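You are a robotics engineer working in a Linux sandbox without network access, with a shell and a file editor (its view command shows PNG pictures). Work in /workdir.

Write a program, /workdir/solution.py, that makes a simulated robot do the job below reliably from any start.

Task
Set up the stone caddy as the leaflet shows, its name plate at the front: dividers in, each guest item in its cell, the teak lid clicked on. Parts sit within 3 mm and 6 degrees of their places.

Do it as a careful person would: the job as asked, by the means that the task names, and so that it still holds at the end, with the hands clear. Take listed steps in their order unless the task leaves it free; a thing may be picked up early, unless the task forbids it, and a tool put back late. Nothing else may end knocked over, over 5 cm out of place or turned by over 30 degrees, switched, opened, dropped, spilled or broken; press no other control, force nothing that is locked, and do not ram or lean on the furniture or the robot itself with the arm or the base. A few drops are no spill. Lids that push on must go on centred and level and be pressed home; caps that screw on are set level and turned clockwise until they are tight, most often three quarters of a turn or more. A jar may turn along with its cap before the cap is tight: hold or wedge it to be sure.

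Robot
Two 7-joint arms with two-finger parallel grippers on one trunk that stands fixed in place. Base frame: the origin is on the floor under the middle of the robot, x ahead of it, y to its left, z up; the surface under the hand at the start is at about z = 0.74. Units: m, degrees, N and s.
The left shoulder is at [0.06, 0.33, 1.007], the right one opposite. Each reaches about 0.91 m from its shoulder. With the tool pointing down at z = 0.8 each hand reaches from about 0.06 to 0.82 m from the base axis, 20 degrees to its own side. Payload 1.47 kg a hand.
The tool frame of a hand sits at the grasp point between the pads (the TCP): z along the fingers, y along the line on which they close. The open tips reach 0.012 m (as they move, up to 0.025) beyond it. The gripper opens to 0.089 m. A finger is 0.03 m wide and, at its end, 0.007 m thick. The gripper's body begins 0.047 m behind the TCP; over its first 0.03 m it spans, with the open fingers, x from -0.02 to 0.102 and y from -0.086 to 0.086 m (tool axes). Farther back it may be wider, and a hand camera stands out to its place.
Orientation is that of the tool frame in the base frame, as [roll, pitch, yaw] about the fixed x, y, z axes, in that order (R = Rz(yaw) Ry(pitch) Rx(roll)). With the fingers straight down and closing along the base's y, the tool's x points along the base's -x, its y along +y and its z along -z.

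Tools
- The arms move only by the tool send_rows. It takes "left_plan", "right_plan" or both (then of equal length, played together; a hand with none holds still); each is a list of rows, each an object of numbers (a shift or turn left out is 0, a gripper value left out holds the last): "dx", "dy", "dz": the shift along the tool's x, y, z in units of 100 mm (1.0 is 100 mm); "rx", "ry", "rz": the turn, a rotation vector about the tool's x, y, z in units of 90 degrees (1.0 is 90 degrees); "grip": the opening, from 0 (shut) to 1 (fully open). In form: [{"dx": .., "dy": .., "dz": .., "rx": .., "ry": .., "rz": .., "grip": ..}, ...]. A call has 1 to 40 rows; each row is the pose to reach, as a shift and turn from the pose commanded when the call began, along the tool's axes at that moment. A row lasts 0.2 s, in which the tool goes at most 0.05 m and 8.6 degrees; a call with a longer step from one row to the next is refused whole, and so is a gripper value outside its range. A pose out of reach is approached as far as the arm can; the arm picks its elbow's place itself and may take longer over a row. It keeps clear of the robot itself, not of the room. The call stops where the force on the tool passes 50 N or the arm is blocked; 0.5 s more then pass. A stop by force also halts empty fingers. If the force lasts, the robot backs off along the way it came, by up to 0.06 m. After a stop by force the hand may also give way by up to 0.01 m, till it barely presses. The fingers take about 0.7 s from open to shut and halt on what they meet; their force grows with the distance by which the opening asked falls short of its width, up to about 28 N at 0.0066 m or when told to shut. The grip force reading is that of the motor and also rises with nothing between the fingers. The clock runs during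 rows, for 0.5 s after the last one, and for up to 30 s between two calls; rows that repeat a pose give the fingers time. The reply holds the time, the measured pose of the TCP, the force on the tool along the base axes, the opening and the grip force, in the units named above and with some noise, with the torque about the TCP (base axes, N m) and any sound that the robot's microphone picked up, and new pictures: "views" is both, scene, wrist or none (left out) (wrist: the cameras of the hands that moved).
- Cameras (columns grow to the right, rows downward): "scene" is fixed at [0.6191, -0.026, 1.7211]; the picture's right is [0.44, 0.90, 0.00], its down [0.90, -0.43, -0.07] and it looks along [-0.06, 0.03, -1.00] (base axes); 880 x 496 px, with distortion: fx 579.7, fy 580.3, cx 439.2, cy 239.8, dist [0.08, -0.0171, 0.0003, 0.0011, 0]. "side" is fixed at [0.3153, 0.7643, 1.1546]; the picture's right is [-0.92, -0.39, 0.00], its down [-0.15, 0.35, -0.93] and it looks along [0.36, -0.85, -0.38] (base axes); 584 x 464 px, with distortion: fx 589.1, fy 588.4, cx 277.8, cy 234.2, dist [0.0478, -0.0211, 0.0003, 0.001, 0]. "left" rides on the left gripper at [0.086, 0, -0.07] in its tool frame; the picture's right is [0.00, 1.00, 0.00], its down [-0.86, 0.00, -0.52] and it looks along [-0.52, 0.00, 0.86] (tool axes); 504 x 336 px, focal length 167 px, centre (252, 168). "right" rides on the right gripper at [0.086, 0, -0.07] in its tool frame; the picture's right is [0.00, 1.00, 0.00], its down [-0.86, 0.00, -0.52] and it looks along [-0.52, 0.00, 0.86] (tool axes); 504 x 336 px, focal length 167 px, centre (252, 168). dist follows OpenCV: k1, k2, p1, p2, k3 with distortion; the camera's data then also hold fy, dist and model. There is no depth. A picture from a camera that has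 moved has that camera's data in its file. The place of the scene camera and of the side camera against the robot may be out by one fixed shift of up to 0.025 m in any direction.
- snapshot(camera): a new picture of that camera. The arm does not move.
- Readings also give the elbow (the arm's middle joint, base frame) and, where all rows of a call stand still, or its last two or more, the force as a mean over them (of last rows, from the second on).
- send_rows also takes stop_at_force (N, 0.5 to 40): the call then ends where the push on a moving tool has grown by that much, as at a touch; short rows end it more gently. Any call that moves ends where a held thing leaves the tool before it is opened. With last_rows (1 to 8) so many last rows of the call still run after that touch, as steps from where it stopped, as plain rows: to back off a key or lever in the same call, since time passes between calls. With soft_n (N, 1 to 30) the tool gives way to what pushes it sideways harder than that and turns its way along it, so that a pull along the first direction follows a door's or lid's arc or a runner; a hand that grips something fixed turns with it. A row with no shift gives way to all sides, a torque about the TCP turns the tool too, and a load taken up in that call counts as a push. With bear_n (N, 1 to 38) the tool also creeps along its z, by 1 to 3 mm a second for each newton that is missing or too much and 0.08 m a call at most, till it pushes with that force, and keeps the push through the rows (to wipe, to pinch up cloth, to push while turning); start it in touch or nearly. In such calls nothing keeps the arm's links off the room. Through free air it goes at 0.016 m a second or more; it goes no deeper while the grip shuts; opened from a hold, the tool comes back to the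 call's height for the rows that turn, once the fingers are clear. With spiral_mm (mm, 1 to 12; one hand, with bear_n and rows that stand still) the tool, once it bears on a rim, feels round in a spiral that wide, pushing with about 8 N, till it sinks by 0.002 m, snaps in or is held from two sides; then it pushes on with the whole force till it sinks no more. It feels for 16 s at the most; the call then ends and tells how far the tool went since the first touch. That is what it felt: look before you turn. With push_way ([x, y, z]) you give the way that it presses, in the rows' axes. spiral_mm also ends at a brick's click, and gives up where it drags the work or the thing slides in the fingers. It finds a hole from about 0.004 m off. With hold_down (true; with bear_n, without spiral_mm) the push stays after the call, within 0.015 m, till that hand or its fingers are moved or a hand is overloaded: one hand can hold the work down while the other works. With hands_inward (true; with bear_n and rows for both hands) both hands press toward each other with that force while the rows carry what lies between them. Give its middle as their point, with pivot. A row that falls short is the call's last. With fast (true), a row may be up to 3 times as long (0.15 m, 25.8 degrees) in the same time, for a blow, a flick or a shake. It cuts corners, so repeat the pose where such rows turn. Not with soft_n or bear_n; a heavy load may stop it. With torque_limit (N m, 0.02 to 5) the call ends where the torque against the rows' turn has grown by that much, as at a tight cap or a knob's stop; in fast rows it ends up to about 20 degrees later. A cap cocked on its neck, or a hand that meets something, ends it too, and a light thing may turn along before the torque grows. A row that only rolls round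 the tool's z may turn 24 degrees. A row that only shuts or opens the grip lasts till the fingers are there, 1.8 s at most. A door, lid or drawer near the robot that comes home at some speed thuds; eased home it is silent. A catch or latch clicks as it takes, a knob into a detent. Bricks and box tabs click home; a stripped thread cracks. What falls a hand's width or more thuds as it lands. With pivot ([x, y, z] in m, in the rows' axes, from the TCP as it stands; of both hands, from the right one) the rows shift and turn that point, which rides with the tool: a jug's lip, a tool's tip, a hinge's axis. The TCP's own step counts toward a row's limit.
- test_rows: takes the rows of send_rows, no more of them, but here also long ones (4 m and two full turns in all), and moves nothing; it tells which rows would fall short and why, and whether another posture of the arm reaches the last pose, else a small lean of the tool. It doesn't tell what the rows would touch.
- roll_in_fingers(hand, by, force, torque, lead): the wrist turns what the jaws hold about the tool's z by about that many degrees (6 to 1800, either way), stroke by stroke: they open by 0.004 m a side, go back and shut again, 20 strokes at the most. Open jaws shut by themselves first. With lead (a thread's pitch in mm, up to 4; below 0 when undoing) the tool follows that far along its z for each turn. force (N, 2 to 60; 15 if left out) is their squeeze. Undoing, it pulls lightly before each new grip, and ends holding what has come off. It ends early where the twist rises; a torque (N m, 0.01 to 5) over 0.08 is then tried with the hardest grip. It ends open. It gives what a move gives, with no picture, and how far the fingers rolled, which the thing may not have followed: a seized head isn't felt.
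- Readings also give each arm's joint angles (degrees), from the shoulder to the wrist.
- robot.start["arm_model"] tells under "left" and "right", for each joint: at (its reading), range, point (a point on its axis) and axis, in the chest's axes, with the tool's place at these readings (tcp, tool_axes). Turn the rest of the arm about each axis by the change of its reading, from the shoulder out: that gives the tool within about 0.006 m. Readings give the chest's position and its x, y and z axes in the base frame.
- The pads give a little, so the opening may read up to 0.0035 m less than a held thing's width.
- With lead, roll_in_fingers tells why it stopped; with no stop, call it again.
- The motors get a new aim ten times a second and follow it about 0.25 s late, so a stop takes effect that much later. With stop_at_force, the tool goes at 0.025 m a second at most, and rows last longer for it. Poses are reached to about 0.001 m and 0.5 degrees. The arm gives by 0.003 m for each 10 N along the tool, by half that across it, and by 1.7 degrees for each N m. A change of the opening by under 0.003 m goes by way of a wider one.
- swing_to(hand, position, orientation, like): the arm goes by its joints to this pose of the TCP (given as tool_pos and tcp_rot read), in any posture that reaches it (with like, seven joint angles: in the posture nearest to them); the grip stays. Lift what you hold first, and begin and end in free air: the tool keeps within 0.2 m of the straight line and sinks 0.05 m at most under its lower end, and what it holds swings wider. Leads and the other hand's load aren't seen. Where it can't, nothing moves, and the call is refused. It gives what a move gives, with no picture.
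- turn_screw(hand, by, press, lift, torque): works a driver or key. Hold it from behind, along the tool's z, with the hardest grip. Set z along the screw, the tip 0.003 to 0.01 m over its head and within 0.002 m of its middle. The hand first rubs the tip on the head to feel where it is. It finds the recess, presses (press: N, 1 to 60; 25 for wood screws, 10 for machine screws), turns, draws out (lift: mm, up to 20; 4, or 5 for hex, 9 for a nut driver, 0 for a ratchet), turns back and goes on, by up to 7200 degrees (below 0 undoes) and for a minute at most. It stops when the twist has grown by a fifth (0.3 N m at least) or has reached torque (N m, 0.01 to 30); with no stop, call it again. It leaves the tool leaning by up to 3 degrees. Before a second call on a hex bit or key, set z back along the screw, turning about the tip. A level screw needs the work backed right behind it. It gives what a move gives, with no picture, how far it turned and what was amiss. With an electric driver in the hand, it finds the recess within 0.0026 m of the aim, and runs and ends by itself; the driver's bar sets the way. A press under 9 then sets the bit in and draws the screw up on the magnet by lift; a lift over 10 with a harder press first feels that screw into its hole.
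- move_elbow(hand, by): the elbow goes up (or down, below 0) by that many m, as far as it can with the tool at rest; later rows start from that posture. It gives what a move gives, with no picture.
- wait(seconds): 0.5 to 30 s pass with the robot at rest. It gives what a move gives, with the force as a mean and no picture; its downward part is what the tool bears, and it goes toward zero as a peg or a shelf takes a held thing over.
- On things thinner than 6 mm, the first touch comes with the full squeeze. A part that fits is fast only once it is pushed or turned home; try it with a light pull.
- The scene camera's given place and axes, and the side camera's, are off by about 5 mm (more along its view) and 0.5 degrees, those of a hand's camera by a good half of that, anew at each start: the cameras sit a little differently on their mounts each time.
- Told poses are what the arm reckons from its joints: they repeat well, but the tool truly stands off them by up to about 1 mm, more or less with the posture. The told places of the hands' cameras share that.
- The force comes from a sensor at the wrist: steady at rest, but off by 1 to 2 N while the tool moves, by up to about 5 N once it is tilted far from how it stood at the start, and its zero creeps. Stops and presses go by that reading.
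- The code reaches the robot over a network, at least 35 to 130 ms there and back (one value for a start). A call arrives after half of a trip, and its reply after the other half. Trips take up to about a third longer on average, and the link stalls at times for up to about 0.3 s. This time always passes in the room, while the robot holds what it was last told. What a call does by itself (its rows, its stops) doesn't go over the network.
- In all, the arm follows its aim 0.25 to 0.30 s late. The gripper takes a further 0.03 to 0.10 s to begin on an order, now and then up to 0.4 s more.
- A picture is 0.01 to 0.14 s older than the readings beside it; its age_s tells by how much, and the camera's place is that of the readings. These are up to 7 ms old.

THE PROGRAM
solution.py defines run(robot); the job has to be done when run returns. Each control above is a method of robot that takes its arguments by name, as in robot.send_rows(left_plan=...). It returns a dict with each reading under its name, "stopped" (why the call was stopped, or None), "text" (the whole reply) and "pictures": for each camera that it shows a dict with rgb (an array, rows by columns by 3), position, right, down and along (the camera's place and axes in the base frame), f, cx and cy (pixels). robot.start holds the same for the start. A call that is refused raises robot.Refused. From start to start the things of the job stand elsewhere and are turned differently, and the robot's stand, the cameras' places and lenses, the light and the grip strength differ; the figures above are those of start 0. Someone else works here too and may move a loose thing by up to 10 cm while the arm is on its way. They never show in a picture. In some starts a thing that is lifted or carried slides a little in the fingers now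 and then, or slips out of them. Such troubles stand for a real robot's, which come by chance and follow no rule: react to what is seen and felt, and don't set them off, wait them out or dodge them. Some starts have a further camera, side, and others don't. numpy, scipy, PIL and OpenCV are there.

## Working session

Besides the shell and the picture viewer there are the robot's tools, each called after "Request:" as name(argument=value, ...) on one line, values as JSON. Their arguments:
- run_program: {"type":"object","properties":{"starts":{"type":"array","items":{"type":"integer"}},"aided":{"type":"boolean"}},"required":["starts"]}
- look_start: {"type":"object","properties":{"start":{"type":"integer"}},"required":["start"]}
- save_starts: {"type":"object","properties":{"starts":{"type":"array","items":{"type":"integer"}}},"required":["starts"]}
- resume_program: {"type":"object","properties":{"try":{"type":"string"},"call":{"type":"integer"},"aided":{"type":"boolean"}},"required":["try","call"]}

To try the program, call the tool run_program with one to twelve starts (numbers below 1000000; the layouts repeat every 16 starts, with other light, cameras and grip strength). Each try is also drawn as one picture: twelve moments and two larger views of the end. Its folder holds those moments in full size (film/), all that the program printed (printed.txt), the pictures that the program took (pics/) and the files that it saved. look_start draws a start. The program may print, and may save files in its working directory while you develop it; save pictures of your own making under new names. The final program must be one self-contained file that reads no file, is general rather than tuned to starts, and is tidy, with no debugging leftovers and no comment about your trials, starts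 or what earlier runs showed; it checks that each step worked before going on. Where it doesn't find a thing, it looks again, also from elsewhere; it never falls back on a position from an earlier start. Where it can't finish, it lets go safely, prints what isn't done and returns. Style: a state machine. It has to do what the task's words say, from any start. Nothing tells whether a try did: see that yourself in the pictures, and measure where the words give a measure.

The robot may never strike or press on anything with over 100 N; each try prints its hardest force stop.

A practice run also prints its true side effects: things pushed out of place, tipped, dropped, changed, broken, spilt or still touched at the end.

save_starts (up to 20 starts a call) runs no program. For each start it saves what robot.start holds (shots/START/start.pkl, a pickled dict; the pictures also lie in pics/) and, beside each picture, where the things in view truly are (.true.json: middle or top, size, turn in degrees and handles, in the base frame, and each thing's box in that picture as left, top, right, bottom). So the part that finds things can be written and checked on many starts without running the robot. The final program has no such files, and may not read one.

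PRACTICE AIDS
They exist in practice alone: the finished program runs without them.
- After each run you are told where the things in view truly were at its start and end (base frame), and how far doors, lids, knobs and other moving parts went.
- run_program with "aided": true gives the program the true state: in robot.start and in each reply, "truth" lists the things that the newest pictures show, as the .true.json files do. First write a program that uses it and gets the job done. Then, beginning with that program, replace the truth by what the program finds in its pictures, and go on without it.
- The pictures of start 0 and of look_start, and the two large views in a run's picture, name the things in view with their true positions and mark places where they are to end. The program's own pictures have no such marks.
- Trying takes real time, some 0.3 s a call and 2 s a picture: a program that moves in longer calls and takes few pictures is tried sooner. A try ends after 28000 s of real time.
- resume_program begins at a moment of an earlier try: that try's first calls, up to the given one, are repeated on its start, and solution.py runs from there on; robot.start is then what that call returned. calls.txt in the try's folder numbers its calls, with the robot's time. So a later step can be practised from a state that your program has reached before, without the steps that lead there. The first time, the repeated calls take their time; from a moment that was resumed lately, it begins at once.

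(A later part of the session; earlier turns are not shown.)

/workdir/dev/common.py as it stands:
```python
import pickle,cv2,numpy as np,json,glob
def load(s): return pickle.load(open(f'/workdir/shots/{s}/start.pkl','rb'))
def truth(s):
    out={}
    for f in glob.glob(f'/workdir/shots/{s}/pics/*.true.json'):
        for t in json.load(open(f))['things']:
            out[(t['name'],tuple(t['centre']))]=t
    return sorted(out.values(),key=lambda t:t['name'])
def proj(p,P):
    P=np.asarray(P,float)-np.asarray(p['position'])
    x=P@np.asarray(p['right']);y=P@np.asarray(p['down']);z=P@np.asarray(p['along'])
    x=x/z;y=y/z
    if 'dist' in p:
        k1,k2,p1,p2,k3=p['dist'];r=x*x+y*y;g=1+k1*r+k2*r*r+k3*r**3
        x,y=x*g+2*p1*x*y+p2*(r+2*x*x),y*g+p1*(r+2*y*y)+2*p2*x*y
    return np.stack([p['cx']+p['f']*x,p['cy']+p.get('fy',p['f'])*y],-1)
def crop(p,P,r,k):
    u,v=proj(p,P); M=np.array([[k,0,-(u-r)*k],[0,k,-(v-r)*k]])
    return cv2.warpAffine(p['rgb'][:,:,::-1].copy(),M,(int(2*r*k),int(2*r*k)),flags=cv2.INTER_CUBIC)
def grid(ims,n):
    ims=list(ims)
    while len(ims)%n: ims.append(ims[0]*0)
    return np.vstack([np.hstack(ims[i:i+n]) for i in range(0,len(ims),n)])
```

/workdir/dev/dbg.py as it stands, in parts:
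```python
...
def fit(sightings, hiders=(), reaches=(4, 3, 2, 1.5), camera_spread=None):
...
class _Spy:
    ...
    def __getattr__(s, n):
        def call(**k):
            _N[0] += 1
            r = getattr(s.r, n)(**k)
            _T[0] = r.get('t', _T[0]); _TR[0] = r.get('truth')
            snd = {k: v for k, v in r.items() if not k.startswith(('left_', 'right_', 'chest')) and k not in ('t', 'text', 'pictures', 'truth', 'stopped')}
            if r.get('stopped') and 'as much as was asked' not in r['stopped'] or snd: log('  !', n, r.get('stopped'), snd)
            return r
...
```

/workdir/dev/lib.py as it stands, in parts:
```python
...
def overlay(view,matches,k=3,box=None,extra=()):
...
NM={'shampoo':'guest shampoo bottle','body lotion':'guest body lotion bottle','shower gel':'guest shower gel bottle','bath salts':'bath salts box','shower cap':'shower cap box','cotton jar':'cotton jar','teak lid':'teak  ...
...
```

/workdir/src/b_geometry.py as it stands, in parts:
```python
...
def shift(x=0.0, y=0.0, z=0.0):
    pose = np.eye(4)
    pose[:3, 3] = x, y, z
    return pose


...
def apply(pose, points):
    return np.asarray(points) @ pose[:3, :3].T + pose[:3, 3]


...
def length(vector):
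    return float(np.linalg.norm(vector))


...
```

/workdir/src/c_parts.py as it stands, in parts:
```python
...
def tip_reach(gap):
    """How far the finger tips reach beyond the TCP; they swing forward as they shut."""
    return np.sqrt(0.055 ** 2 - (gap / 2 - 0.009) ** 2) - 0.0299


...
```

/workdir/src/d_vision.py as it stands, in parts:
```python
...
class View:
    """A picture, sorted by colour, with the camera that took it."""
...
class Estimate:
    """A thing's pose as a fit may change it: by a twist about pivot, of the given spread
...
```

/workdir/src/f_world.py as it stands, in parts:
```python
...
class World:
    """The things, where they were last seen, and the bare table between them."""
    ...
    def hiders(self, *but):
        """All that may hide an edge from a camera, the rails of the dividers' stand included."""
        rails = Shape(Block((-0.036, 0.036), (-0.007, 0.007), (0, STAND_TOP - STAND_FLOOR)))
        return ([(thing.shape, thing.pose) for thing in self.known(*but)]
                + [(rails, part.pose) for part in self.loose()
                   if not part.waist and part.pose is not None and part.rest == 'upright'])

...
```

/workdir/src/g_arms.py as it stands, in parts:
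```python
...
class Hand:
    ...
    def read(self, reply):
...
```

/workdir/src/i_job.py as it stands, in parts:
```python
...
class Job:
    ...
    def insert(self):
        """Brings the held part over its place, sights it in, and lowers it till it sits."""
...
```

```bash
cd /workdir && cat runs/015_start0/printed.txt && cut -c1-230 runs/015_start0/log.txt | tail -150
```

```text
Not done: shower cap, cotton jar, teak lid
710 #360   ! send_rows None {"right joints allow a turn about the tool's z of": [170.0, -250.0]}
710 #360    press [2.78 0.68 -40.56] [-0.64 0.51 -2.36] [0.03 0.13 0.01]
711 #361   ! send_rows None {"right joints allow a turn about the tool's z of": [140.0, -250.0]}
712 #362   ! send_rows stopped in row 3 (right hand): the force on the tool changed by as much as was asked; the commanded pose now lies on the row's line, as far along as the tool got {"right joints allow a turn about the tool's 
712 #362 lower shower cap at [2.67 0.98 -40.47] [0.15 -0.12 0.11]
714 #363   ! send_rows None {"right joints allow a turn about the tool's z of": [170.0, -250.0]}
714 #363    press [2.66 0.88 -40.37] [-0.41 0.60 -2.58] [-0.00 0.07 -0.00]
715 #364   ! send_rows None {"right joints allow a turn about the tool's z of": [140.0, -250.0]}
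716 #365   ! send_rows stopped in row 3 (right hand): the force on the tool changed by as much as was asked; the commanded pose now lies on the row's line, as far along as the tool got {"right joints allow a turn about the tool's 
716 #365 lower shower cap at [2.97 1.08 -40.45] [0.15 -0.12 0.11]
717 #366   ! send_rows None {"right joints allow a turn about the tool's z of": [170.0, -250.0]}
717 #366    press [2.96 0.98 -40.35] [-0.12 0.34 -2.03] [-0.01 0.02 0.01]
719 #367   ! send_rows None {"right joints allow a turn about the tool's z of": [140.0, -250.0]}
720 #368   ! send_rows stopped in row 3 (right hand): the force on the tool changed by as much as was asked; the commanded pose now lies on the row's line, as far along as the tool got {"right joints allow a turn about the tool's 
720 #368 lower shower cap at [2.49 1.08 -40.69] [0.15 -0.12 0.11]
721 #369   ! send_rows None {"right joints allow a turn about the tool's z of": [140.0, -250.0]}
721 #369    press [2.58 0.98 -40.58] [-0.30 0.56 -2.59] [0.05 0.03 0.00]
722 #370   ! send_rows None {"right joints allow a turn about the tool's z of": [140.0, -250.0]}
724 #371   ! send_rows stopped in row 3 (right hand): the force on the tool changed by as much as was asked; the commanded pose now lies on the row's line, as far along as the tool got {"right joints allow a turn about the tool's 
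724 #371 lower shower cap at [2.49 1.08 -40.69] [0.15 -0.12 0.11]
725 #372   ! send_rows None {"right joints allow a turn about the tool's z of": [140.0, -250.0]}
725 #372    press [2.48 1.08 -40.59] [-0.72 0.28 -2.17] [-0.03 0.13 0.02]
726 #373   ! send_rows None {"right joints allow a turn about the tool's z of": [140.0, -250.0]}
728 #374   ! send_rows stopped in row 4 (right hand): the force on the tool changed by as much as was asked; the commanded pose now lies on the row's line, as far along as the tool got {"right joints allow a turn about the tool's 
728 #374 lower shower cap at [2.09 1.17 -40.73] [0.15 -0.12 0.11]
729 #375   ! send_rows None {"right joints allow a turn about the tool's z of": [140.0, -250.0]}
729 #375    press [2.08 1.17 -40.63] [-0.65 0.65 -2.02] [0.03 0.11 0.01]
730 #376   ! send_rows None {"right joints allow a turn about the tool's z of": [140.0, -250.0]}
731 #377   ! send_rows None {"right joints allow a turn about the tool's z of": [140.0, -250.0]}
731 #377 > insert shower cap right
733 #378   ! send_rows None {"right joints allow a turn about the tool's z of": [140.0, -250.0]}
734 #379   ! send_rows None {"right joints allow a turn about the tool's z of": [140.0, -250.0]}
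734 #379   true-hold [3.43 -0.25 2.98] tilt 6
734 #379 sight shower cap caddy [0.39 -0.16] 0.00 120 141 held [-0.59 -0.04 0.34] [-0.00 0.55 -0.00] 52 73 doubt [0.53 0.14 0.90] [0.18 0.89 0.20]
736 #380   ! send_rows None {"right joints allow a turn about the tool's z of": [140.0, -250.0]}
738 #381   ! send_rows None {"right joints allow a turn about the tool's z of": [140.0, -250.0]}
740 #382   ! send_rows stopped in row 3 (right hand): the force on the tool changed by as much as was asked; the commanded pose now lies on the row's line, as far along as the tool got {"right joints allow a turn about the tool's 
740 #382 lower shower cap at [4.22 0.02 -40.73] [0.16 0.18 0.01]
741 #383   ! send_rows None {"right joints allow a turn about the tool's z of": [140.0, -250.0]}
741 #383    press [4.21 0.02 -40.63] [0.24 0.07 -2.42] [-0.04 -0.11 0.01]
742 #384   ! send_rows None {"right joints allow a turn about the tool's z of": [140.0, -250.0]}
743 #385   ! send_rows stopped in row 3 (right hand): the force on the tool changed by as much as was asked; the commanded pose now lies on the row's line, as far along as the tool got {"right joints allow a turn about the tool's 
743 #385 lower shower cap at [4.02 0.22 -40.75] [0.16 0.18 0.01]
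745 #386   ! send_rows None {"right joints allow a turn about the tool's z of": [140.0, -250.0]}
745 #386    press [4.00 0.22 -40.55] [0.09 0.46 -1.97] [0.01 -0.03 0.01]
746 #387   ! send_rows None {"right joints allow a turn about the tool's z of": [140.0, -250.0]}
747 #388   ! send_rows stopped in row 4 (right hand): the force on the tool changed by as much as was asked; the commanded pose now lies on the row's line, as far along as the tool got {"right joints allow a turn about the tool's 
747 #388 lower shower cap at [4.21 0.12 -40.73] [0.16 0.18 0.01]
748 #389   ! send_rows None {"right joints allow a turn about the tool's z of": [140.0, -250.0]}
748 #389    press [4.31 0.02 -40.62] [0.27 0.43 -1.97] [-0.02 -0.03 0.01]
750 #390   ! send_rows None {"right joints allow a turn about the tool's z of": [140.0, -250.0]}
751 #391   ! send_rows stopped in row 4 (right hand): the force on the tool changed by as much as was asked; the commanded pose now lies on the row's line, as far along as the tool got {"right joints allow a turn about the tool's 
751 #391 lower shower cap at [3.79 0.52 -40.57] [0.16 0.18 0.01]
752 #392   ! send_rows None {"right joints allow a turn about the tool's z of": [170.0, -250.0]}
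752 #392    press [4.19 0.52 -40.53] [-0.84 0.10 -2.54] [-0.01 -0.06 0.01]
754 #393   ! send_rows None {"right joints allow a turn about the tool's z of": [140.0, -250.0]}
755 #394   ! send_rows stopped in row 3 (right hand): the force on the tool changed by as much as was asked; the commanded pose now lies on the row's line, as far along as the tool got {"right joints allow a turn about the tool's 
755 #394 lower shower cap at [4.30 0.62 -40.62] [0.16 0.18 0.01]
756 #395   ! send_rows None {"right joints allow a turn about the tool's z of": [140.0, -250.0]}
756 #395    press [4.39 0.63 -40.51] [0.72 0.23 -1.93] [-0.03 -0.06 0.01]
758 #396   ! send_rows None {"right joints allow a turn about the tool's z of": [140.0, -250.0]}
759 #397   ! send_rows stopped in row 3 (right hand): the force on the tool changed by as much as was asked; the commanded pose now lies on the row's line, as far along as the tool got {"right joints allow a turn about the tool's 
759 #397 lower shower cap at [4.20 0.42 -40.63] [0.16 0.18 0.01]
760 #398   ! send_rows None {"right joints allow a turn about the tool's z of": [140.0, -250.0]}
760 #398    press [4.29 0.32 -40.52] [0.22 0.68 -1.79] [0.03 -0.08 0.00]
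761 #399   ! send_rows None {"right joints allow a turn about the tool's z of": [140.0, -250.0]}
763 #400   ! send_rows stopped in row 3 (right hand): the force on the tool changed by as much as was asked; the commanded pose now lies on the row's line, as far along as the tool got {"right joints allow a turn about the tool's 
763 #400 lower shower cap at [4.20 1.22 -40.63] [0.16 0.18 0.01]
764 #401   ! send_rows None {"right joints allow a turn about the tool's z of": [140.0, -250.0]}
764 #401    press [4.19 1.22 -40.53] [-0.08 0.24 -2.06] [-0.04 -0.01 0.01]
765 #402   ! send_rows None {"right joints allow a turn about the tool's z of": [140.0, -250.0]}
766 #403   ! send_rows stopped in row 3 (right hand): the force on the tool changed by as much as was asked; the commanded pose now lies on the row's line, as far along as the tool got {"right joints allow a turn about the tool's 
766 #403 lower shower cap at [4.48 0.93 -40.40] [0.16 0.18 0.01]
768 #404   ! send_rows None {"right joints allow a turn about the tool's z of": [140.0, -250.0]}
768 #404    press [4.47 0.83 -40.30] [0.13 0.33 -2.48] [-0.03 -0.11 0.01]
769 #405   ! send_rows None {"right joints allow a turn about the tool's z of": [140.0, -250.0]}
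770 #406   ! send_rows stopped in row 4 (right hand): the force on the tool changed by as much as was asked; the commanded pose now lies on the row's line, as far along as the tool got {"right joints allow a turn about the tool's 
770 #406 lower shower cap at [4.29 0.82 -40.52] [0.16 0.18 0.01]
771 #407   ! send_rows None {"right joints allow a turn about the tool's z of": [140.0, -250.0]}
771 #407    press [4.28 0.82 -40.42] [0.44 -0.07 -2.38] [-0.08 -0.10 0.00]
773 #408   ! send_rows None {"right joints allow a turn about the tool's z of": [140.0, -250.0]}
774 #409   ! send_rows stopped in row 4 (right hand): the force on the tool changed by as much as was asked; the commanded pose now lies on the row's line, as far along as the tool got {"right joints allow a turn about the tool's 
774 #409 lower shower cap at [4.80 1.23 -40.67] [0.16 0.18 0.01]
775 #410   ! send_rows None {"right joints allow a turn about the tool's z of": [170.0, -250.0]}
775 #410    press [4.80 1.13 -40.57] [-0.27 0.61 -2.35] [0.03 -0.01 0.00]
776 #411   ! send_rows None {"right joints allow a turn about the tool's z of": [140.0, -250.0]}
777 #412   ! send_rows None {"right joints allow a turn about the tool's z of": [140.0, -250.0]}
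777 #412 > insert shower cap right
780 #413   ! send_rows None {"right joints allow a turn about the tool's z of": [140.0, -250.0]}
781 #414   ! send_rows None {"right joints allow a turn about the tool's z of": [140.0, -250.0]}
781 #414   true-hold [3.80 0.37 3.04] tilt 6
781 #414 sight shower cap caddy [0.27 0.15] 0.09 107 134 held [-0.64 -0.09 0.36] [0.01 0.41 -0.00] 49 72 doubt [0.49 0.14 0.76] [0.18 0.65 0.20]
783 #415   ! send_rows None {"right joints allow a turn about the tool's z of": [140.0, -250.0]}
785 #416   ! send_rows None {"right joints allow a turn about the tool's z of": [140.0, -250.0]}
787 #417   ! send_rows None {"right joints allow a turn about the tool's z of": [140.0, -250.0]}
789 #418   ! send_rows None {"right joints allow a turn about the tool's z of": [140.0, -250.0]}
790 #419   ! send_rows None {"right joints allow a turn about the tool's z of": [140.0, -250.0]}
792 #420   ! send_rows stopped in row 4 (right hand): the force on the tool changed by as much as was asked; the commanded pose now lies on the row's line, as far along as the tool got {"right joints allow a turn about the tool's 
792 #420 lower shower cap at [3.78 0.64 -40.87] [-0.14 -0.02 -0.00]
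793 #421   ! send_rows None {"right joints allow a turn about the tool's z of": [140.0, -250.0]}
793 #421    press [3.87 0.54 -40.76] [0.02 0.90 -2.55] [0.04 0.03 0.01]
794 #422   ! send_rows None {"right joints allow a turn about the tool's z of": [140.0, -250.0]}
796 #423   ! send_rows stopped in row 4 (right hand): the force on the tool changed by as much as was asked; the commanded pose now lies on the row's line, as far along as the tool got {"right joints allow a turn about the tool's 
796 #423 lower shower cap at [4.07 0.34 -40.64] [-0.14 0.08 -0.00]
797 #424   ! send_rows None {"right joints allow a turn about the tool's z of": [140.0, -250.0]}
797 #424    press [4.06 0.24 -40.54] [-0.20 0.68 -2.40] [0.03 0.05 0.00]
798 #425   ! send_rows None {"right joints allow a turn about the tool's z of": [140.0, -250.0]}
800 #426   ! send_rows stopped in row 3 (right hand): the force on the tool changed by as much as was asked; the commanded pose now lies on the row's line, as far along as the tool got {"right joints allow a turn about the tool's 
800 #426 lower shower cap at [4.36 0.74 -40.61] [-0.14 -0.02 -0.00]
801 #427   ! send_rows None {"right joints allow a turn about the tool's z of": [140.0, -250.0]}
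801 #427    press [4.35 0.64 -40.51] [-0.54 0.77 -2.25] [0.07 0.06 0.01]
802 #428   ! send_rows None {"right joints allow a turn about the tool's z of": [140.0, -250.0]}
803 #429   ! send_rows stopped in row 3 (right hand): the force on the tool changed by as much as was asked; the commanded pose now lies on the row's line, as far along as the tool got {"right joints allow a turn about the tool's 
803 #429 lower shower cap at [4.08 1.44 -40.84] [-0.14 -0.02 -0.00]
804 #430   ! send_rows None {"right joints allow a turn about the tool's z of": [140.0, -250.0]}
804 #430    press [4.17 1.44 -40.73] [-0.32 0.58 -2.58] [-0.00 0.01 0.00]
806 #431   ! send_rows None {"right joints allow a turn about the tool's z of": [140.0, -250.0]}
807 #432   ! send_rows stopped in row 3 (right hand): the force on the tool changed by as much as was asked; the commanded pose now lies on the row's line, as far along as the tool got {"right joints allow a turn about the tool's 
807 #432 lower shower cap at [4.46 1.35 -40.70] [-0.14 -0.02 -0.00]
808 #433   ! send_rows None {"right joints allow a turn about the tool's z of": [140.0, -250.0]}
808 #433    press [4.46 1.35 -40.60] [-0.50 0.35 -2.81] [-0.05 0.04 -0.00]
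810 #434   ! send_rows None {"right joints allow a turn about the tool's z of": [140.0, -250.0]}
811 #435   ! send_rows stopped in row 3 (right hand): the force on the tool changed by as much as was asked; the commanded pose now lies on the row's line, as far along as the tool got {"right joints allow a turn about the tool's 
811 #435 lower shower cap at [3.47 1.64 -40.80] [-0.14 -0.02 -0.00]
812 #436   ! send_rows None {"right joints allow a turn about the tool's z of": [140.0, -250.0]}
812 #436    press [3.56 1.64 -40.69] [-0.17 0.83 -2.37] [0.06 0.04 0.01]
813 #437   ! send_rows None {"right joints allow a turn about the tool's z of": [140.0, -250.0]}
814 #438   ! send_rows stopped in row 3 (right hand): the force on the tool changed by as much as was asked; the commanded pose now lies on the row's line, as far along as the tool got {"right joints allow a turn about the tool's 
814 #438 lower shower cap at [3.16 1.93 -40.73] [-0.14 -0.02 -0.00]
816 #439   ! send_rows None {"right joints allow a turn about the tool's z of": [140.0, -250.0]}
816 #439    press [3.15 1.83 -40.63] [-0.03 0.55 -1.98] [0.01 0.02 0.00]
817 #440   ! send_rows None {"right joints allow a turn about the tool's z of": [140.0, -250.0]}
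818 #441   ! send_rows stopped in row 3 (right hand): the force on the tool changed by as much as was asked; the commanded pose now lies on the row's line, as far along as the tool got {"right joints allow a turn about the tool's 
818 #441 lower shower cap at [3.16 1.63 -40.73] [-0.14 -0.02 -0.00]
820 #442   ! send_rows None {"right joints allow a turn about the tool's z of": [140.0, -250.0]}
820 #442    press [3.25 1.53 -40.62] [-0.12 0.25 -2.45] [0.04 0.02 0.00]
821 #443   ! send_rows None {"right joints allow a turn about the tool's z of": [140.0, -250.0]}
822 #444   ! send_rows stopped in row 3 (right hand): the force on the tool changed by as much as was asked; the commanded pose now lies on the row's line, as far along as the tool got {"right joints allow a turn about the tool's 
822 #444 lower shower cap at [3.15 1.83 -40.63] [-0.14 -0.02 -0.00]
823 #445   ! send_rows None {"right joints allow a turn about the tool's z of": [140.0, -250.0]}
823 #445    press [3.14 1.73 -40.53] [-0.58 0.26 -2.14] [-0.02 0.08 0.01]
824 #446   ! send_rows None {"right joints allow a turn about the tool's z of": [140.0, -250.0]}
826 #447   ! send_rows stopped in row 3 (right hand): the force on the tool changed by as much as was asked; the commanded pose now lies on the row's line, as far along as the tool got {"right joints allow a turn about the tool's 
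826 #447 lower shower cap at [3.06 1.73 -40.74] [-0.14 -0.02 -0.00]
827 #448   ! send_rows None {"right joints allow a turn about the tool's z of": [140.0, -250.0]}
827 #448    press [3.15 1.73 -40.63] [-0.11 0.30 -2.49] [-0.02 0.06 -0.00]
828 #449   ! send_rows None {"right joints allow a turn about the tool's z of": [140.0, -250.0]}
829 #450   ! send_rows None {"right joints allow a turn about the tool's z of": [140.0, -250.0]}
829 #450 > give_up shower cap right
829 #450 cpu 34.21
```

View /workdir/runs/015_start0/film.png

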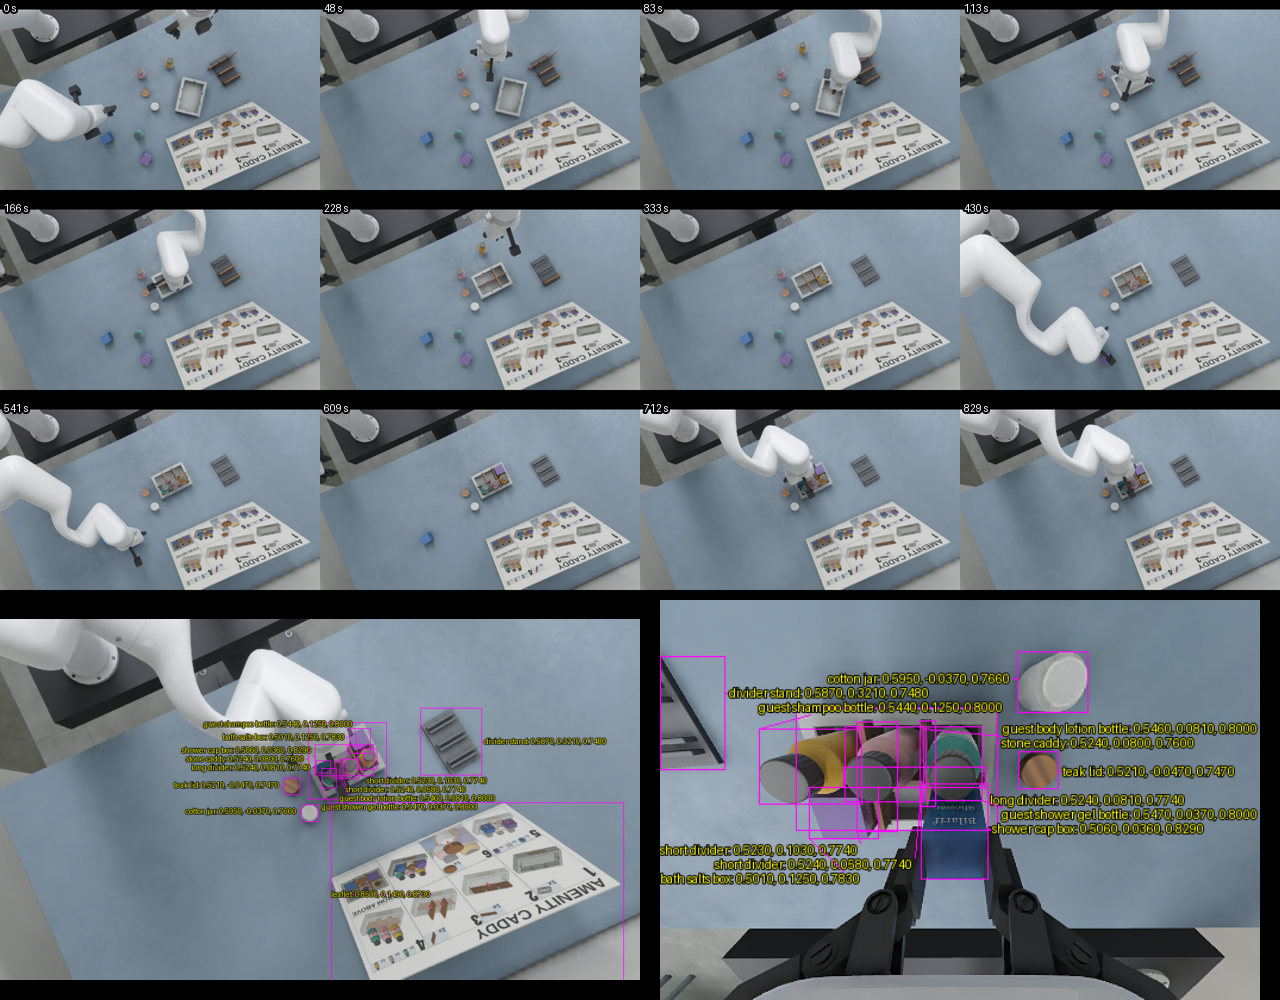

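```bash
cd /workdir && sed -i "s/not in ('t', 'text', 'pictures', 'truth', 'stopped')}/not in ('t', 'text', 'pictures', 'truth', 'stopped') and 'allow a turn' not in k}/" dev/dbg.py && grep -v "allow a turn\|as much as was asked" runs/015_start0/log.txt | grep -v "> choose\|> survey" | cut -c1-200 | head -110; grep -o "{.*}" runs/015_start0/log.txt | grep -o "['\"][a-z][^:]*['\"]:" | sort | uniq -c
```

```text
10 #3   ! snapshot None {'taken': ''}
10 #3 > read_plate None None
36 #8 plate 1.00 0.28
36 #8 > pick_to_shift shampoo None
43 #10 refine shampoo merit 0.96 share 0.90 149 climb [2.00 -1.00] moved [1.86 0.73] 0.00 at [452.01 104.57]
50 #13 refine shampoo merit 0.95 share 0.89 300 climb [0.00 0.00] moved [-0.02 0.20] 0.00 at [451.99 104.77]
58 #18 > set_down shampoo left
71 #25   ! snapshot None {'taken': ''}
71 #25 > slide None left
96 #37   ! snapshot None {'taken': ''}
96 #37 > calibrate long divider left
124 #47 > pick_to_insert long divider left
132 #50 refine long divider merit 0.77 share 0.98 188 climb [2.00 -8.00] moved [2.27 -4.92] 0.20 at [541.83 318.35]
138 #53 refine long divider merit 0.57 share 0.89 349 climb [0.00 0.00] moved [0.26 0.07] 0.01 at [542.09 318.42]
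144 #58 > insert long divider left
149 #60   true-hold [0.04 -0.51 0.51] tilt 0
149 #60 sight long divider caddy [-0.19 0.23] 0.02 251 320 held [-0.48 -0.04 -0.06] [0.02 -0.52 -0.03] 75 79 doubt [0.42 0.15 0.69] [0.16 0.51 0.15]
164 #67 lower long divider at [0.11 -0.05 -0.42] [-0.10 -0.00 0.21]
176 #74   ! snapshot None {'taken': ''}
176 #74 > pick_to_insert first short divider left
185 #77 refine first short divider merit 0.81 share 1.00 142 climb [1.00 0.00] moved [1.59 -0.65] -0.53 at [586.64 321.74]
191 #80 refine first short divider merit 0.77 share 0.96 279 climb [0.00 0.00] moved [0.56 -0.05] 0.11 at [587.20 321.69]
198 #85 > insert first short divider left
203 #87   true-hold [-0.14 0.30 3.45] tilt 3
203 #87 sight first short divider caddy [-0.16 -0.50] -0.03 333 394 held [0.59 -0.07 0.05] [0.05 -2.91 -0.04] 79 83 doubt [0.23 0.15 0.91] [0.16 0.49 0.14]
214 #92 lower first short divider at [1.50 0.29 -26.21] [0.23 -0.01 0.24]
215 #93    press [1.46 0.19 -25.32] [0.05 -0.28 -0.10] [-0.02 0.03 -0.00]
220 #94 lower first short divider at [0.16 0.07 -1.75] [0.23 0.09 0.24]
229 #101   ! snapshot None {'taken': ''}
229 #101 > pick_to_insert second short divider left
239 #104 refine second short divider merit 0.81 share 0.99 120 climb [0.00 8.00] moved [0.74 6.98] -0.18 at [631.44 325.43]
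245 #107 refine second short divider merit 0.51 share 0.88 257 climb [0.00 0.00] moved [0.87 -0.92] 0.10 at [632.31 324.51]
252 #112 > insert second short divider left
257 #114   true-hold [-0.44 -0.20 3.39] tilt 4
257 #114 sight second short divider caddy [0.44 0.46] 0.07 276 361 held [-0.34 -0.10 0.16] [0.05 -3.18 -0.07] 80 82 doubt [0.24 0.16 0.92] [0.16 0.52 0.15]
268 #119 lower second short divider at [1.93 0.02 -26.09] [-0.06 0.02 0.08]
270 #120    press [1.89 0.12 -25.29] [-0.30 0.05 0.04] [-0.02 0.02 0.01]
274 #121 lower second short divider at [0.29 -0.01 -1.94] [-0.16 0.02 0.08]
284 #128   ! snapshot None {'taken': ''}
284 #128 > pick_to_insert shampoo left
295 #131 refine shampoo merit 0.97 share 0.83 149 climb [0.00 0.00] moved [0.21 0.37] 0.00 at [378.77 105.83]
301 #134 refine shampoo merit 0.97 share 0.84 299 climb [0.00 0.00] moved [-0.01 0.40] 0.00 at [378.76 106.23]
307 #139 > insert shampoo left
312 #141   true-hold [-0.12 0.70 -0.35] tilt 1
312 #141 sight shampoo caddy [-0.02 -0.10] -0.03 237 246 held [1.10 0.35 -1.70] [-0.20 0.14 0.00] 108 111 doubt [0.50 0.15 0.51] [0.14 0.31 0.20]
324 #145 lower shampoo at [-0.85 -0.13 -1.84] [0.00 0.15 0.12]
333 #152   ! snapshot None {'taken': ''}
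333 #152 > calibrate body lotion right
358 #161 > pick_to_insert body lotion right
367 #164 refine body lotion merit 0.97 share 0.88 150 climb [2.00 1.00] moved [1.36 1.74] 0.00 at [438.96 -27.75]
373 #167 refine body lotion merit 0.98 share 0.94 300 climb [0.00 0.00] moved [0.13 -0.17] 0.00 at [439.08 -27.93]
379 #172 > insert body lotion right
385 #174   true-hold [0.04 -0.26 0.61] tilt 0
385 #174 sight body lotion caddy [-0.03 0.20] 0.01 240 297 held [1.09 -0.03 -1.34] [-0.04 -0.38 -0.00] 113 115 doubt [0.41 0.13 0.45] [0.13 0.26 0.20]
396 #178 lower body lotion at [0.03 -0.16 -1.96] [0.16 0.02 -0.13]
408 #185   ! snapshot None {'taken': ''}
408 #185 > pick_to_insert shower gel right
418 #188 refine shower gel merit 0.86 share 0.95 150 climb [0.00 0.00] moved [0.08 -0.74] 0.00 at [673.23 -151.49]
424 #191 refine shower gel merit 0.90 share 0.89 300 climb [0.00 0.00] moved [-0.39 0.27] -0.00 at [672.85 -151.22]
430 #196 > insert shower gel right
437 #199   true-hold [-0.74 0.65 -0.13] tilt 0
437 #199 sight shower gel caddy [0.50 0.28] 0.03 186 193 held [-0.02 0.12 -1.11] [-0.16 0.11 0.00] 100 113 doubt [0.53 0.15 0.49] [0.15 0.32 0.20]
449 #204 lower shower gel at [0.19 0.16 -5.57] [0.00 -0.00 -0.10]
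451 #205    press [0.01 -0.53 -5.57] [0.16 1.34 -3.35] [-0.04 0.09 -0.01]
453 #207 lower shower gel at [0.17 0.38 -5.37] [0.00 -0.00 -0.10]
455 #208    press [0.22 0.30 -5.37] [-0.12 0.53 -3.13] [-0.08 0.03 -0.00]
457 #210 lower shower gel at [0.31 0.35 -5.07] [0.00 -0.00 -0.10]
458 #211    press [0.36 0.26 -5.07] [0.02 0.62 -2.81] [-0.03 -0.03 -0.01]
461 #213 lower shower gel at [0.51 0.59 -5.47] [0.00 -0.00 -0.10]
462 #214    press [0.51 0.59 -5.47] [-0.04 0.57 -2.65] [-0.02 -0.04 -0.01]
465 #216 lower shower gel at [0.10 0.69 -5.47] [-0.00 -0.10 -0.10]
466 #217    press [0.10 0.69 -5.47] [-0.08 0.77 -2.64] [0.03 0.04 -0.01]
469 #219 lower shower gel at [0.59 1.44 -5.17] [0.00 -0.00 -0.10]
470 #220    press [0.59 1.44 -5.17] [-0.09 0.63 -2.51] [-0.04 0.07 -0.00]
473 #222 lower shower gel at [0.24 1.24 -5.27] [0.00 -0.00 -0.10]
474 #223    press [0.30 1.15 -5.27] [-0.26 0.51 -2.90] [0.00 0.12 -0.00]
477 #225 lower shower gel at [0.62 1.58 -5.37] [0.00 -0.00 -0.10]
478 #226    press [0.62 1.58 -5.37] [-0.06 0.77 -3.02] [-0.00 0.02 -0.00]
480 #228 lower shower gel at [-0.21 2.01 -5.37] [0.00 -0.00 -0.10]
482 #229    press [-0.21 2.01 -5.37] [0.03 0.82 -3.01] [-0.05 0.01 -0.00]
484 #231 lower shower gel at [0.32 2.10 -5.57] [-0.00 -0.10 -0.10]
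486 #232    press [0.28 1.96 -5.57] [0.08 0.68 -2.87] [-0.02 -0.03 -0.01]
488 #234 > insert shower gel right
492 #236   true-hold [-0.48 0.12 5.47] tilt 0
492 #236 sight shower gel caddy [-0.03 -0.07] -0.03 189 192 held [2.29 0.12 0.92] [-0.04 -0.78 0.00] 102 119 doubt [0.54 0.15 0.69] [0.14 0.29 0.20]
503 #240 lower shower gel at [0.21 0.16 -4.68] [0.06 0.02 0.17]
513 #247   ! snapshot None {'taken': ''}
513 #247 > pick_to_shift bath salts right
523 #250 refine bath salts merit 0.93 share 0.99 148 climb [0.00 0.00] moved [0.54 -0.24] -0.57 at [778.39 -167.59]
529 #253 refine bath salts merit 0.94 share 0.86 296 climb [0.00 0.00] moved [0.06 -0.30] 0.36 at [778.45 -167.89]
537 #258 > set_down bath salts right
552 #266   ! snapshot None {'taken': ''}
552 #266 > pick_to_insert bath salts right
561 #269 refine bath salts merit 0.92 share 0.93 195 climb [-0.00 0.01] moved [-0.55 -0.46] 0.23 at [694.22 -181.54]
567 #272 refine bath salts merit 0.91 share 0.89 343 climb [0.00 0.00] moved [-0.04 0.23] -0.21 at [694.18 -181.31]
574 #277 > insert bath salts right
583 #280   true-hold [0.30 -0.02 -0.20] tilt 1
583 #280 sight bath salts caddy [-0.35 -0.26] -0.12 187 211 held [-0.73 -0.08 0.52] [0.02 -0.11 0.00] 60 66 doubt [0.32 0.12 0.29] [0.18 0.35 0.19]
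588 #283 lower bath salts at [0.58 -0.06 -40.10] [0.10 0.20 0.05]
590 #284    press [-0.12 0.03 -40.00] [-0.30 -0.10 -2.20] [0.03 0.08 0.00]
598 #287 lower bath salts at [-0.42 -0.07 -0.50] [-0.00 0.10 0.05]
609 #294   ! snapshot None {'taken': ''}
609 #294 > pick_to_insert shower cap right
619 #297 refine shower cap merit 0.95 share 0.95 195 climb [-0.00 -0.00] moved [-0.34 -0.12] 0.18 at [626.61 -283.62]
625 #300 refine shower cap merit 0.84 share 0.95 343 climb [0.00 0.00] moved [-0.04 0.39] -0.21 at [626.56 -283.23]
632 #305 > insert shower cap right
640 #308   true-hold [0.14 0.18 3.69] tilt 1
640 #308 sight shower cap caddy [0.11 0.23] -0.01 116 149 held [-1.47 -0.24 0.39] [0.06 -5.52 -0.02] 47 73 doubt [0.56 0.16 0.95] [0.19 0.91 0.20]
647 #312 lower shower cap at [3.63 -0.01 -40.78] [-0.02 0.18 -0.18]
648 #313    press [3.72 -0.11 -40.68] [0.03 -0.28 -2.27] [-0.08 0.03 -0.01]
    137 "left joints allow a turn about the tool's z of":
    290 "right joints allow a turn about the tool's z of":
      1 'stopped in row 10 (left hand)':
      1 'stopped in row 10 (right hand)':
      1 'stopped in row 11 (right hand)':
      2 'stopped in row 13 (left hand)':
      1 'stopped in row 18 (left hand)':
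      1 'stopped in row 19 (left hand)':
      1 'stopped in row 3 (left hand)':
     31 'stopped in row 3 (right hand)':
     19 'stopped in row 4 (right hand)':
      1 'stopped in row 7 (right hand)':
      1 'stopped in row 8 (left hand)':
      1 'stopped in row 8 (right hand)':
      1 'stopped in row 9 (right hand)':
     11 'taken':
```

```bash
cd /workdir && ls runs/015_start0/fits | tr '\n' ' '; python - <<'E'
import cv2,numpy as np,glob
ims=[cv2.imread(glob.glob('runs/015_start0/fits/%03d_*.jpg'%n)[0]) for n in (141,280,308,87)]
cv2.imwrite('pics/m1.png',np.vstack([np.hstack(ims[:2]),np.hstack(ims[2:])]))
E
```

```text
006_1.jpg 010_2.jpg 013_3.jpg 028_4.jpg 047_5.jpg 050_6.jpg 053_7.jpg 060_8.jpg 077_9.jpg 080_10.jpg 087_11.jpg 104_12.jpg 107_13.jpg 114_14.jpg 131_15.jpg 134_16.jpg 141_17.jpg 161_18.jpg 164_19.jpg 167_20.jpg 174_21.jpg 188_22.jpg 191_23.jpg 199_24.jpg 236_25.jpg 250_26.jpg 253_27.jpg 269_28.jpg 272_29.jpg 280_30.jpg 297_31.jpg 300_32.jpg 308_33.jpg 344_34.jpg 379_35.jpg 414_36.jpg 
```

View /workdir/pics/m1.png

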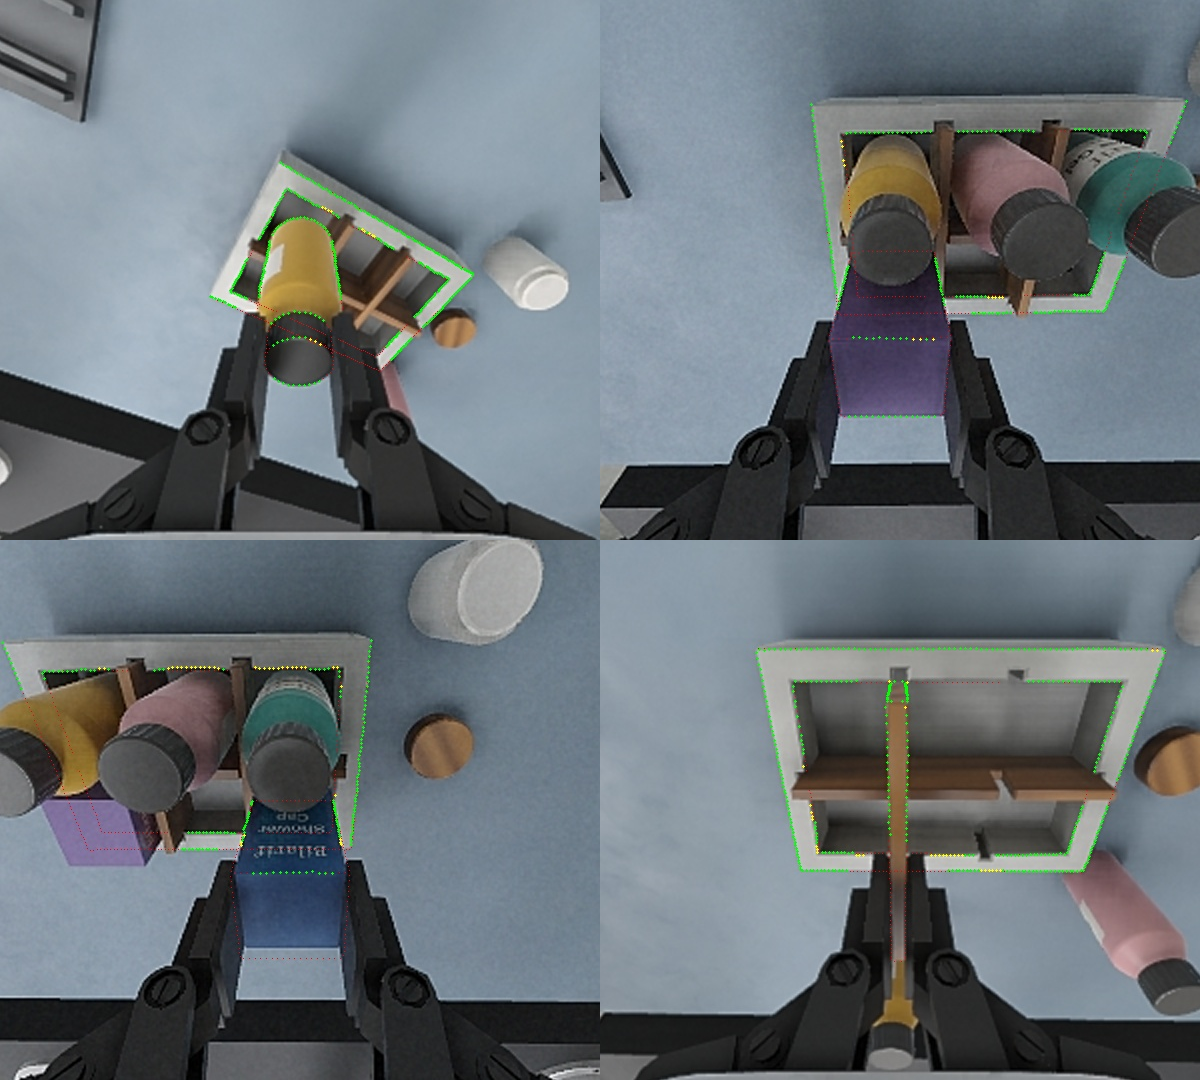

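```bash
cd /workdir && cat dev/t7.py && cat > dev/t8.py <<'E'
# in-hand fit on saved views
import sys; sys.path.insert(0,'dev')
from lib import *
import lib
exec(open('dev/t7.py').read().split('if __name__')[0]) if False else None
def loadview(path):
    d=pickle.load(open(path,'rb')); w=World(); w.fixes.update({c:f.copy() for c,f in d['state']['fixes'].items()})
    for t in [w.leaflet,w.caddy]+w.parts: t.pose,t.rest,t.placed=d['state']['things'][t.name]
    return w,View(d['camera'],d['picture'],w.fixes,d['tool'],d['gap']),d
for n in (60,87,114,141,174,199,236,280,308,344):
    w,v,d=loadview('runs/015_start0/views/%03d.pkl'%n)
    name,hold=d['state']['held'][v.camera]; part=[p for p in w.parts if p.name==name][0]
    pinch=shift(z=tip_reach(v.gap)-0.006)
    mid=apply(v.tool@hold,part.shape.middle)
    t=min([t for t in d['truth'] if t['name']==NM[name]],key=lambda t:length(mid-t['centre']))
    print(n,name,'true',np.round((t['centre']-mid)@v.tool[:3,:3]*1000,1),t['tilt'])
    for sunk in (0,.004,.008):
        e=Estimate(part.shape,part.colours,shift(z=sunk)@hold,(0.0003,0.0003,0.004,0.2,4,0.2),pinch,True)
        fit([(v,[e])],w.hiders(),(4,3,2,1.5))
        print('     ',sunk,e.matched,e.sought,np.round((apply(e.pose,part.shape.middle)-apply(hold,part.shape.middle))*1000,1),np.round(np.degrees(e.change[3:]),1),'doubt',np.round(e.doubt[2]*1000,2),np.round(np.degrees(e.doubt[4]),2))
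E
python dev/t8.py
```

```text
from lib import *
import glob
def loadview(f):
    d=pickle.load(open(f,'rb')); return View(d['camera'],d['picture'],d['state']['fixes'],d['tool'],d['gap']),d
if __name__=='__main__':
    _,d=loadview('/workdir/runs/008_start0/views/050.pkl'); C=d['state']['things']['caddy'][0]; fx=d['state']['fixes']
    V=[loadview(f)[0] for f in sorted(glob.glob('/workdir/runs/008_start0/views/0[346]*.pkl'))]
    V=[v for v in V if v.camera=='left'][-6:]
    ims=[]
    for v in V[:5]:
        v.fixes=fx
        eye=v.pose[:3,3]
        slots=[(standing(s*.065,0,RIM,90-90*s)) for s in (-1,1)]+[standing(x,s*.0425,RIM,90*s) for x in (-.0225,.0225) for s in (-1,1)]
        slots.sort(key=lambda S:length((C@S)[:3,3]-eye))
        for S in slots[:2]:
            g=np.stack(np.meshgrid(np.linspace(-.010,.014,360),np.linspace(-.012,.012,360),indexing='xy'),-1)
            P=apply(C@S,np.dstack([g,0*g[...,0]])); px=v.project(P).astype(np.float32)
            im=cv2.remap(v.rgb,px,None,cv2.INTER_LANCZOS4); im=np.clip((im-60)*1.6,0,255).astype(np.uint8)[:,:,::-1].copy()
            for a in range(-10,15):
                for b in range(-12,13):
                    if a%4==0 and b%3==0: cv2.circle(im,(int((a+10)*15),int((b+12)*15)),1,(0,0,255),-1)
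            cv2.putText(im,str(np.round(apply(inverse(C@S),eye)*1000)),(2,14),0,.45,(0,255,0))
            ims.append(im)
    cv2.imwrite('out/a.png',grid(ims,5))
60 long divider true [ 0.  -0.5  0.5] 0
      0 77 79 [-0.  -0.  -0.8] [-0.  -0.1 -0. ] doubt 0.63 0.39
      0.004 76 79 [-0.1 -0.   0.4] [-0.   0.3 -0. ] doubt 1.33 0.56
      0.008 76 79 [-0.1 -0.   0.8] [-0.   0.4 -0. ] doubt 1.3 0.58
87 first short divider true [-0.1  0.3  3.4] 3
      0 81 84 [-0.2 -0.1  3.2] [ 0.  -2.7 -0.1] doubt 1.5 0.55
      0.004 81 84 [-0.4 -0.1  4.5] [ 0.  -2.5 -0.1] doubt 1.48 0.56
      0.008 81 85 [-0.5 -0.1  5.9] [ 0.  -2.3 -0.1] doubt 1.51 0.64
114 second short divider true [-0.4 -0.2  3.4] 4
      0 79 82 [-0.5 -0.1  0.7] [ 0.1 -3.2 -0.1] doubt 1.48 0.52
      0.004 80 82 [-0.7 -0.2  2. ] [ 0.  -3.1 -0.1] doubt 1.44 0.51
      0.008 82 82 [-0.9 -0.2  3.3] [ 0.  -2.9 -0.1] doubt 1.43 0.51
141 shampoo true [-0.1  0.7 -0.4] 1
      0 103 111 [ 0.6  0.4 -1. ] [-0.2  0.7  0. ] doubt 0.32 0.22
      0.004 104 111 [ 0.6  0.4 -1.1] [-0.2  0.7  0. ] doubt 0.31 0.21
      0.008 63 120 [-1.  -0.1  5.8] [-0.  -1.2 -0. ] doubt 0.75 0.27
174 body lotion true [ 0.  -0.3  0.6] 0
      0 112 114 [ 0.2 -0.  -0.3] [-0.  0. -0.] doubt 0.37 0.22
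      0.004 113 114 [ 0.2 -0.  -0.2] [-0.   0.1 -0. ] doubt 0.37 0.21
      0.008 76 119 [0.7 0.  5.3] [-0.   0.9  0. ] doubt 0.61 0.38
199 shower gel true [-0.7  0.7 -0.1] 0
      0 99 113 [ 0.1  0.2 -1.2] [-0.2  0.1  0. ] doubt 0.3 0.22
      0.004 74 117 [-0.9 -0.1  2.9] [ 0.  -1.2 -0. ] doubt 0.54 0.23
      0.008 79 125 [-1.9 -0.3  8.6] [ 0.1 -2.4  0. ] doubt 0.64 0.25
236 shower gel true [-0.5  0.1  5.5] 0
      0 114 121 [0.2 0.1 4. ] [-0.1  0.1  0. ] doubt 0.32 0.23
      0.004 116 121 [0.2 0.1 4. ] [-0.1  0.1  0. ] doubt 0.31 0.22
      0.008 112 121 [0.2 0.1 4.1] [-0.1  0.1  0. ] doubt 0.31 0.22
280 bath salts true [ 0.3 -0.  -0.2] 1
      0 60 66 [-0.3 -0.1  0.1] [ 0. -0. -0.] doubt 0.23 0.35
      0.004 59 66 [-0.3 -0.1  0.2] [ 0.  -0.1 -0. ] doubt 0.23 0.36
      0.008 36 70 [-0.7 -0.1  7.6] [ 0.  -1.3 -0. ] doubt 3.98 1.09
308 shower cap true [0.1 0.2 3.7] 1
      0 37 72 [-2.6 -0.2 -2. ] [ 0.1 -7.  -0. ] doubt 0.54 0.58
      0.004 46 79 [-3.7 -0.1  4.5] [ 0. -9. -0.] doubt 0.26 0.57
      0.008 38 80 [-3.7 -0.2  6.6] [ 0.  -7.3 -0. ] doubt 0.62 0.83
344 shower cap true [4.1 0.7 2.6] 6
      0 45 74 [-0.1 -0.  -0.6] [ 0.  0. -0.] doubt 0.53 0.6
      0.004 56 78 [-0.3 -0.   4.4] [-0.  -0.5  0. ] doubt 0.28 0.93
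      0.008 53 81 [-1.2  0.1  6.6] [-0.  -2.2  0. ] doubt 0.47 0.71
```

```bash
cd /workdir && cat > dev/t9.py <<'E'
import sys; sys.path.insert(0,'dev')
from lib import *
def loadview(path):
    d=pickle.load(open(path,'rb')); w=World(); w.fixes.update({c:f.copy() for c,f in d['state']['fixes'].items()})
    for t in [w.leaflet,w.caddy]+w.parts: t.pose,t.rest,t.placed=d['state']['things'][t.name]
    return w,View(d['camera'],d['picture'],w.fixes,d['tool'],d['gap']),d
w,v,d=loadview('runs/015_start0/views/308.pkl')
name,hold=d['state']['held'][v.camera]; part=[p for p in w.parts if p.name==name][0]
pinch=shift(z=tip_reach(v.gap)-0.006)
e=Estimate(part.shape,part.colours,shift(z=.004)@hold,(0.0003,0.0003,0.004,0.2,0.1,0.2),pinch,True)
m=fit([(v,[e])],w.hiders(),(4,))
print(e.change,e.matched,e.sought)
a=overlay(v,m,5)[550:1350,860:1660]
b=cv2.resize(np.dstack([v.masks['blue'],v.covered,v.masks['table']]).astype(np.uint8)*255,None,fx=5,fy=5,interpolation=0)[550:1350,860:1660]
cv2.imwrite('pics/m1.png',np.hstack([a,b]))
print(v.tint[215:240:3,252], v.rgb[215:240:3,252])
E
python dev/t9.py
```

```text
[-0.00085314 -0.00027763 -0.00083173  0.00184292  0.00051122 -0.00070955] 28 71
[[-0.3049003   0.3767855 ]
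 [-0.3049792   0.35497066]
 [-0.28378475  0.3484337 ]
 [-0.28878677  0.34637138]
 [-0.2881292   0.33376095]
 [-0.3065127   0.32612488]
 [-0.21313703  0.22720739]
 [-0.08728205  0.08755895]
 [-0.09706914  0.08268186]] [[ 48.  66.  99.]
 [ 52.  72. 104.]
 [ 56.  76. 111.]
 [ 59.  81. 116.]
 [ 64.  86. 123.]
 [ 64.  89. 127.]
 [ 58.  80. 109.]
 [133. 147. 160.]
 [131. 147. 159.]]
```

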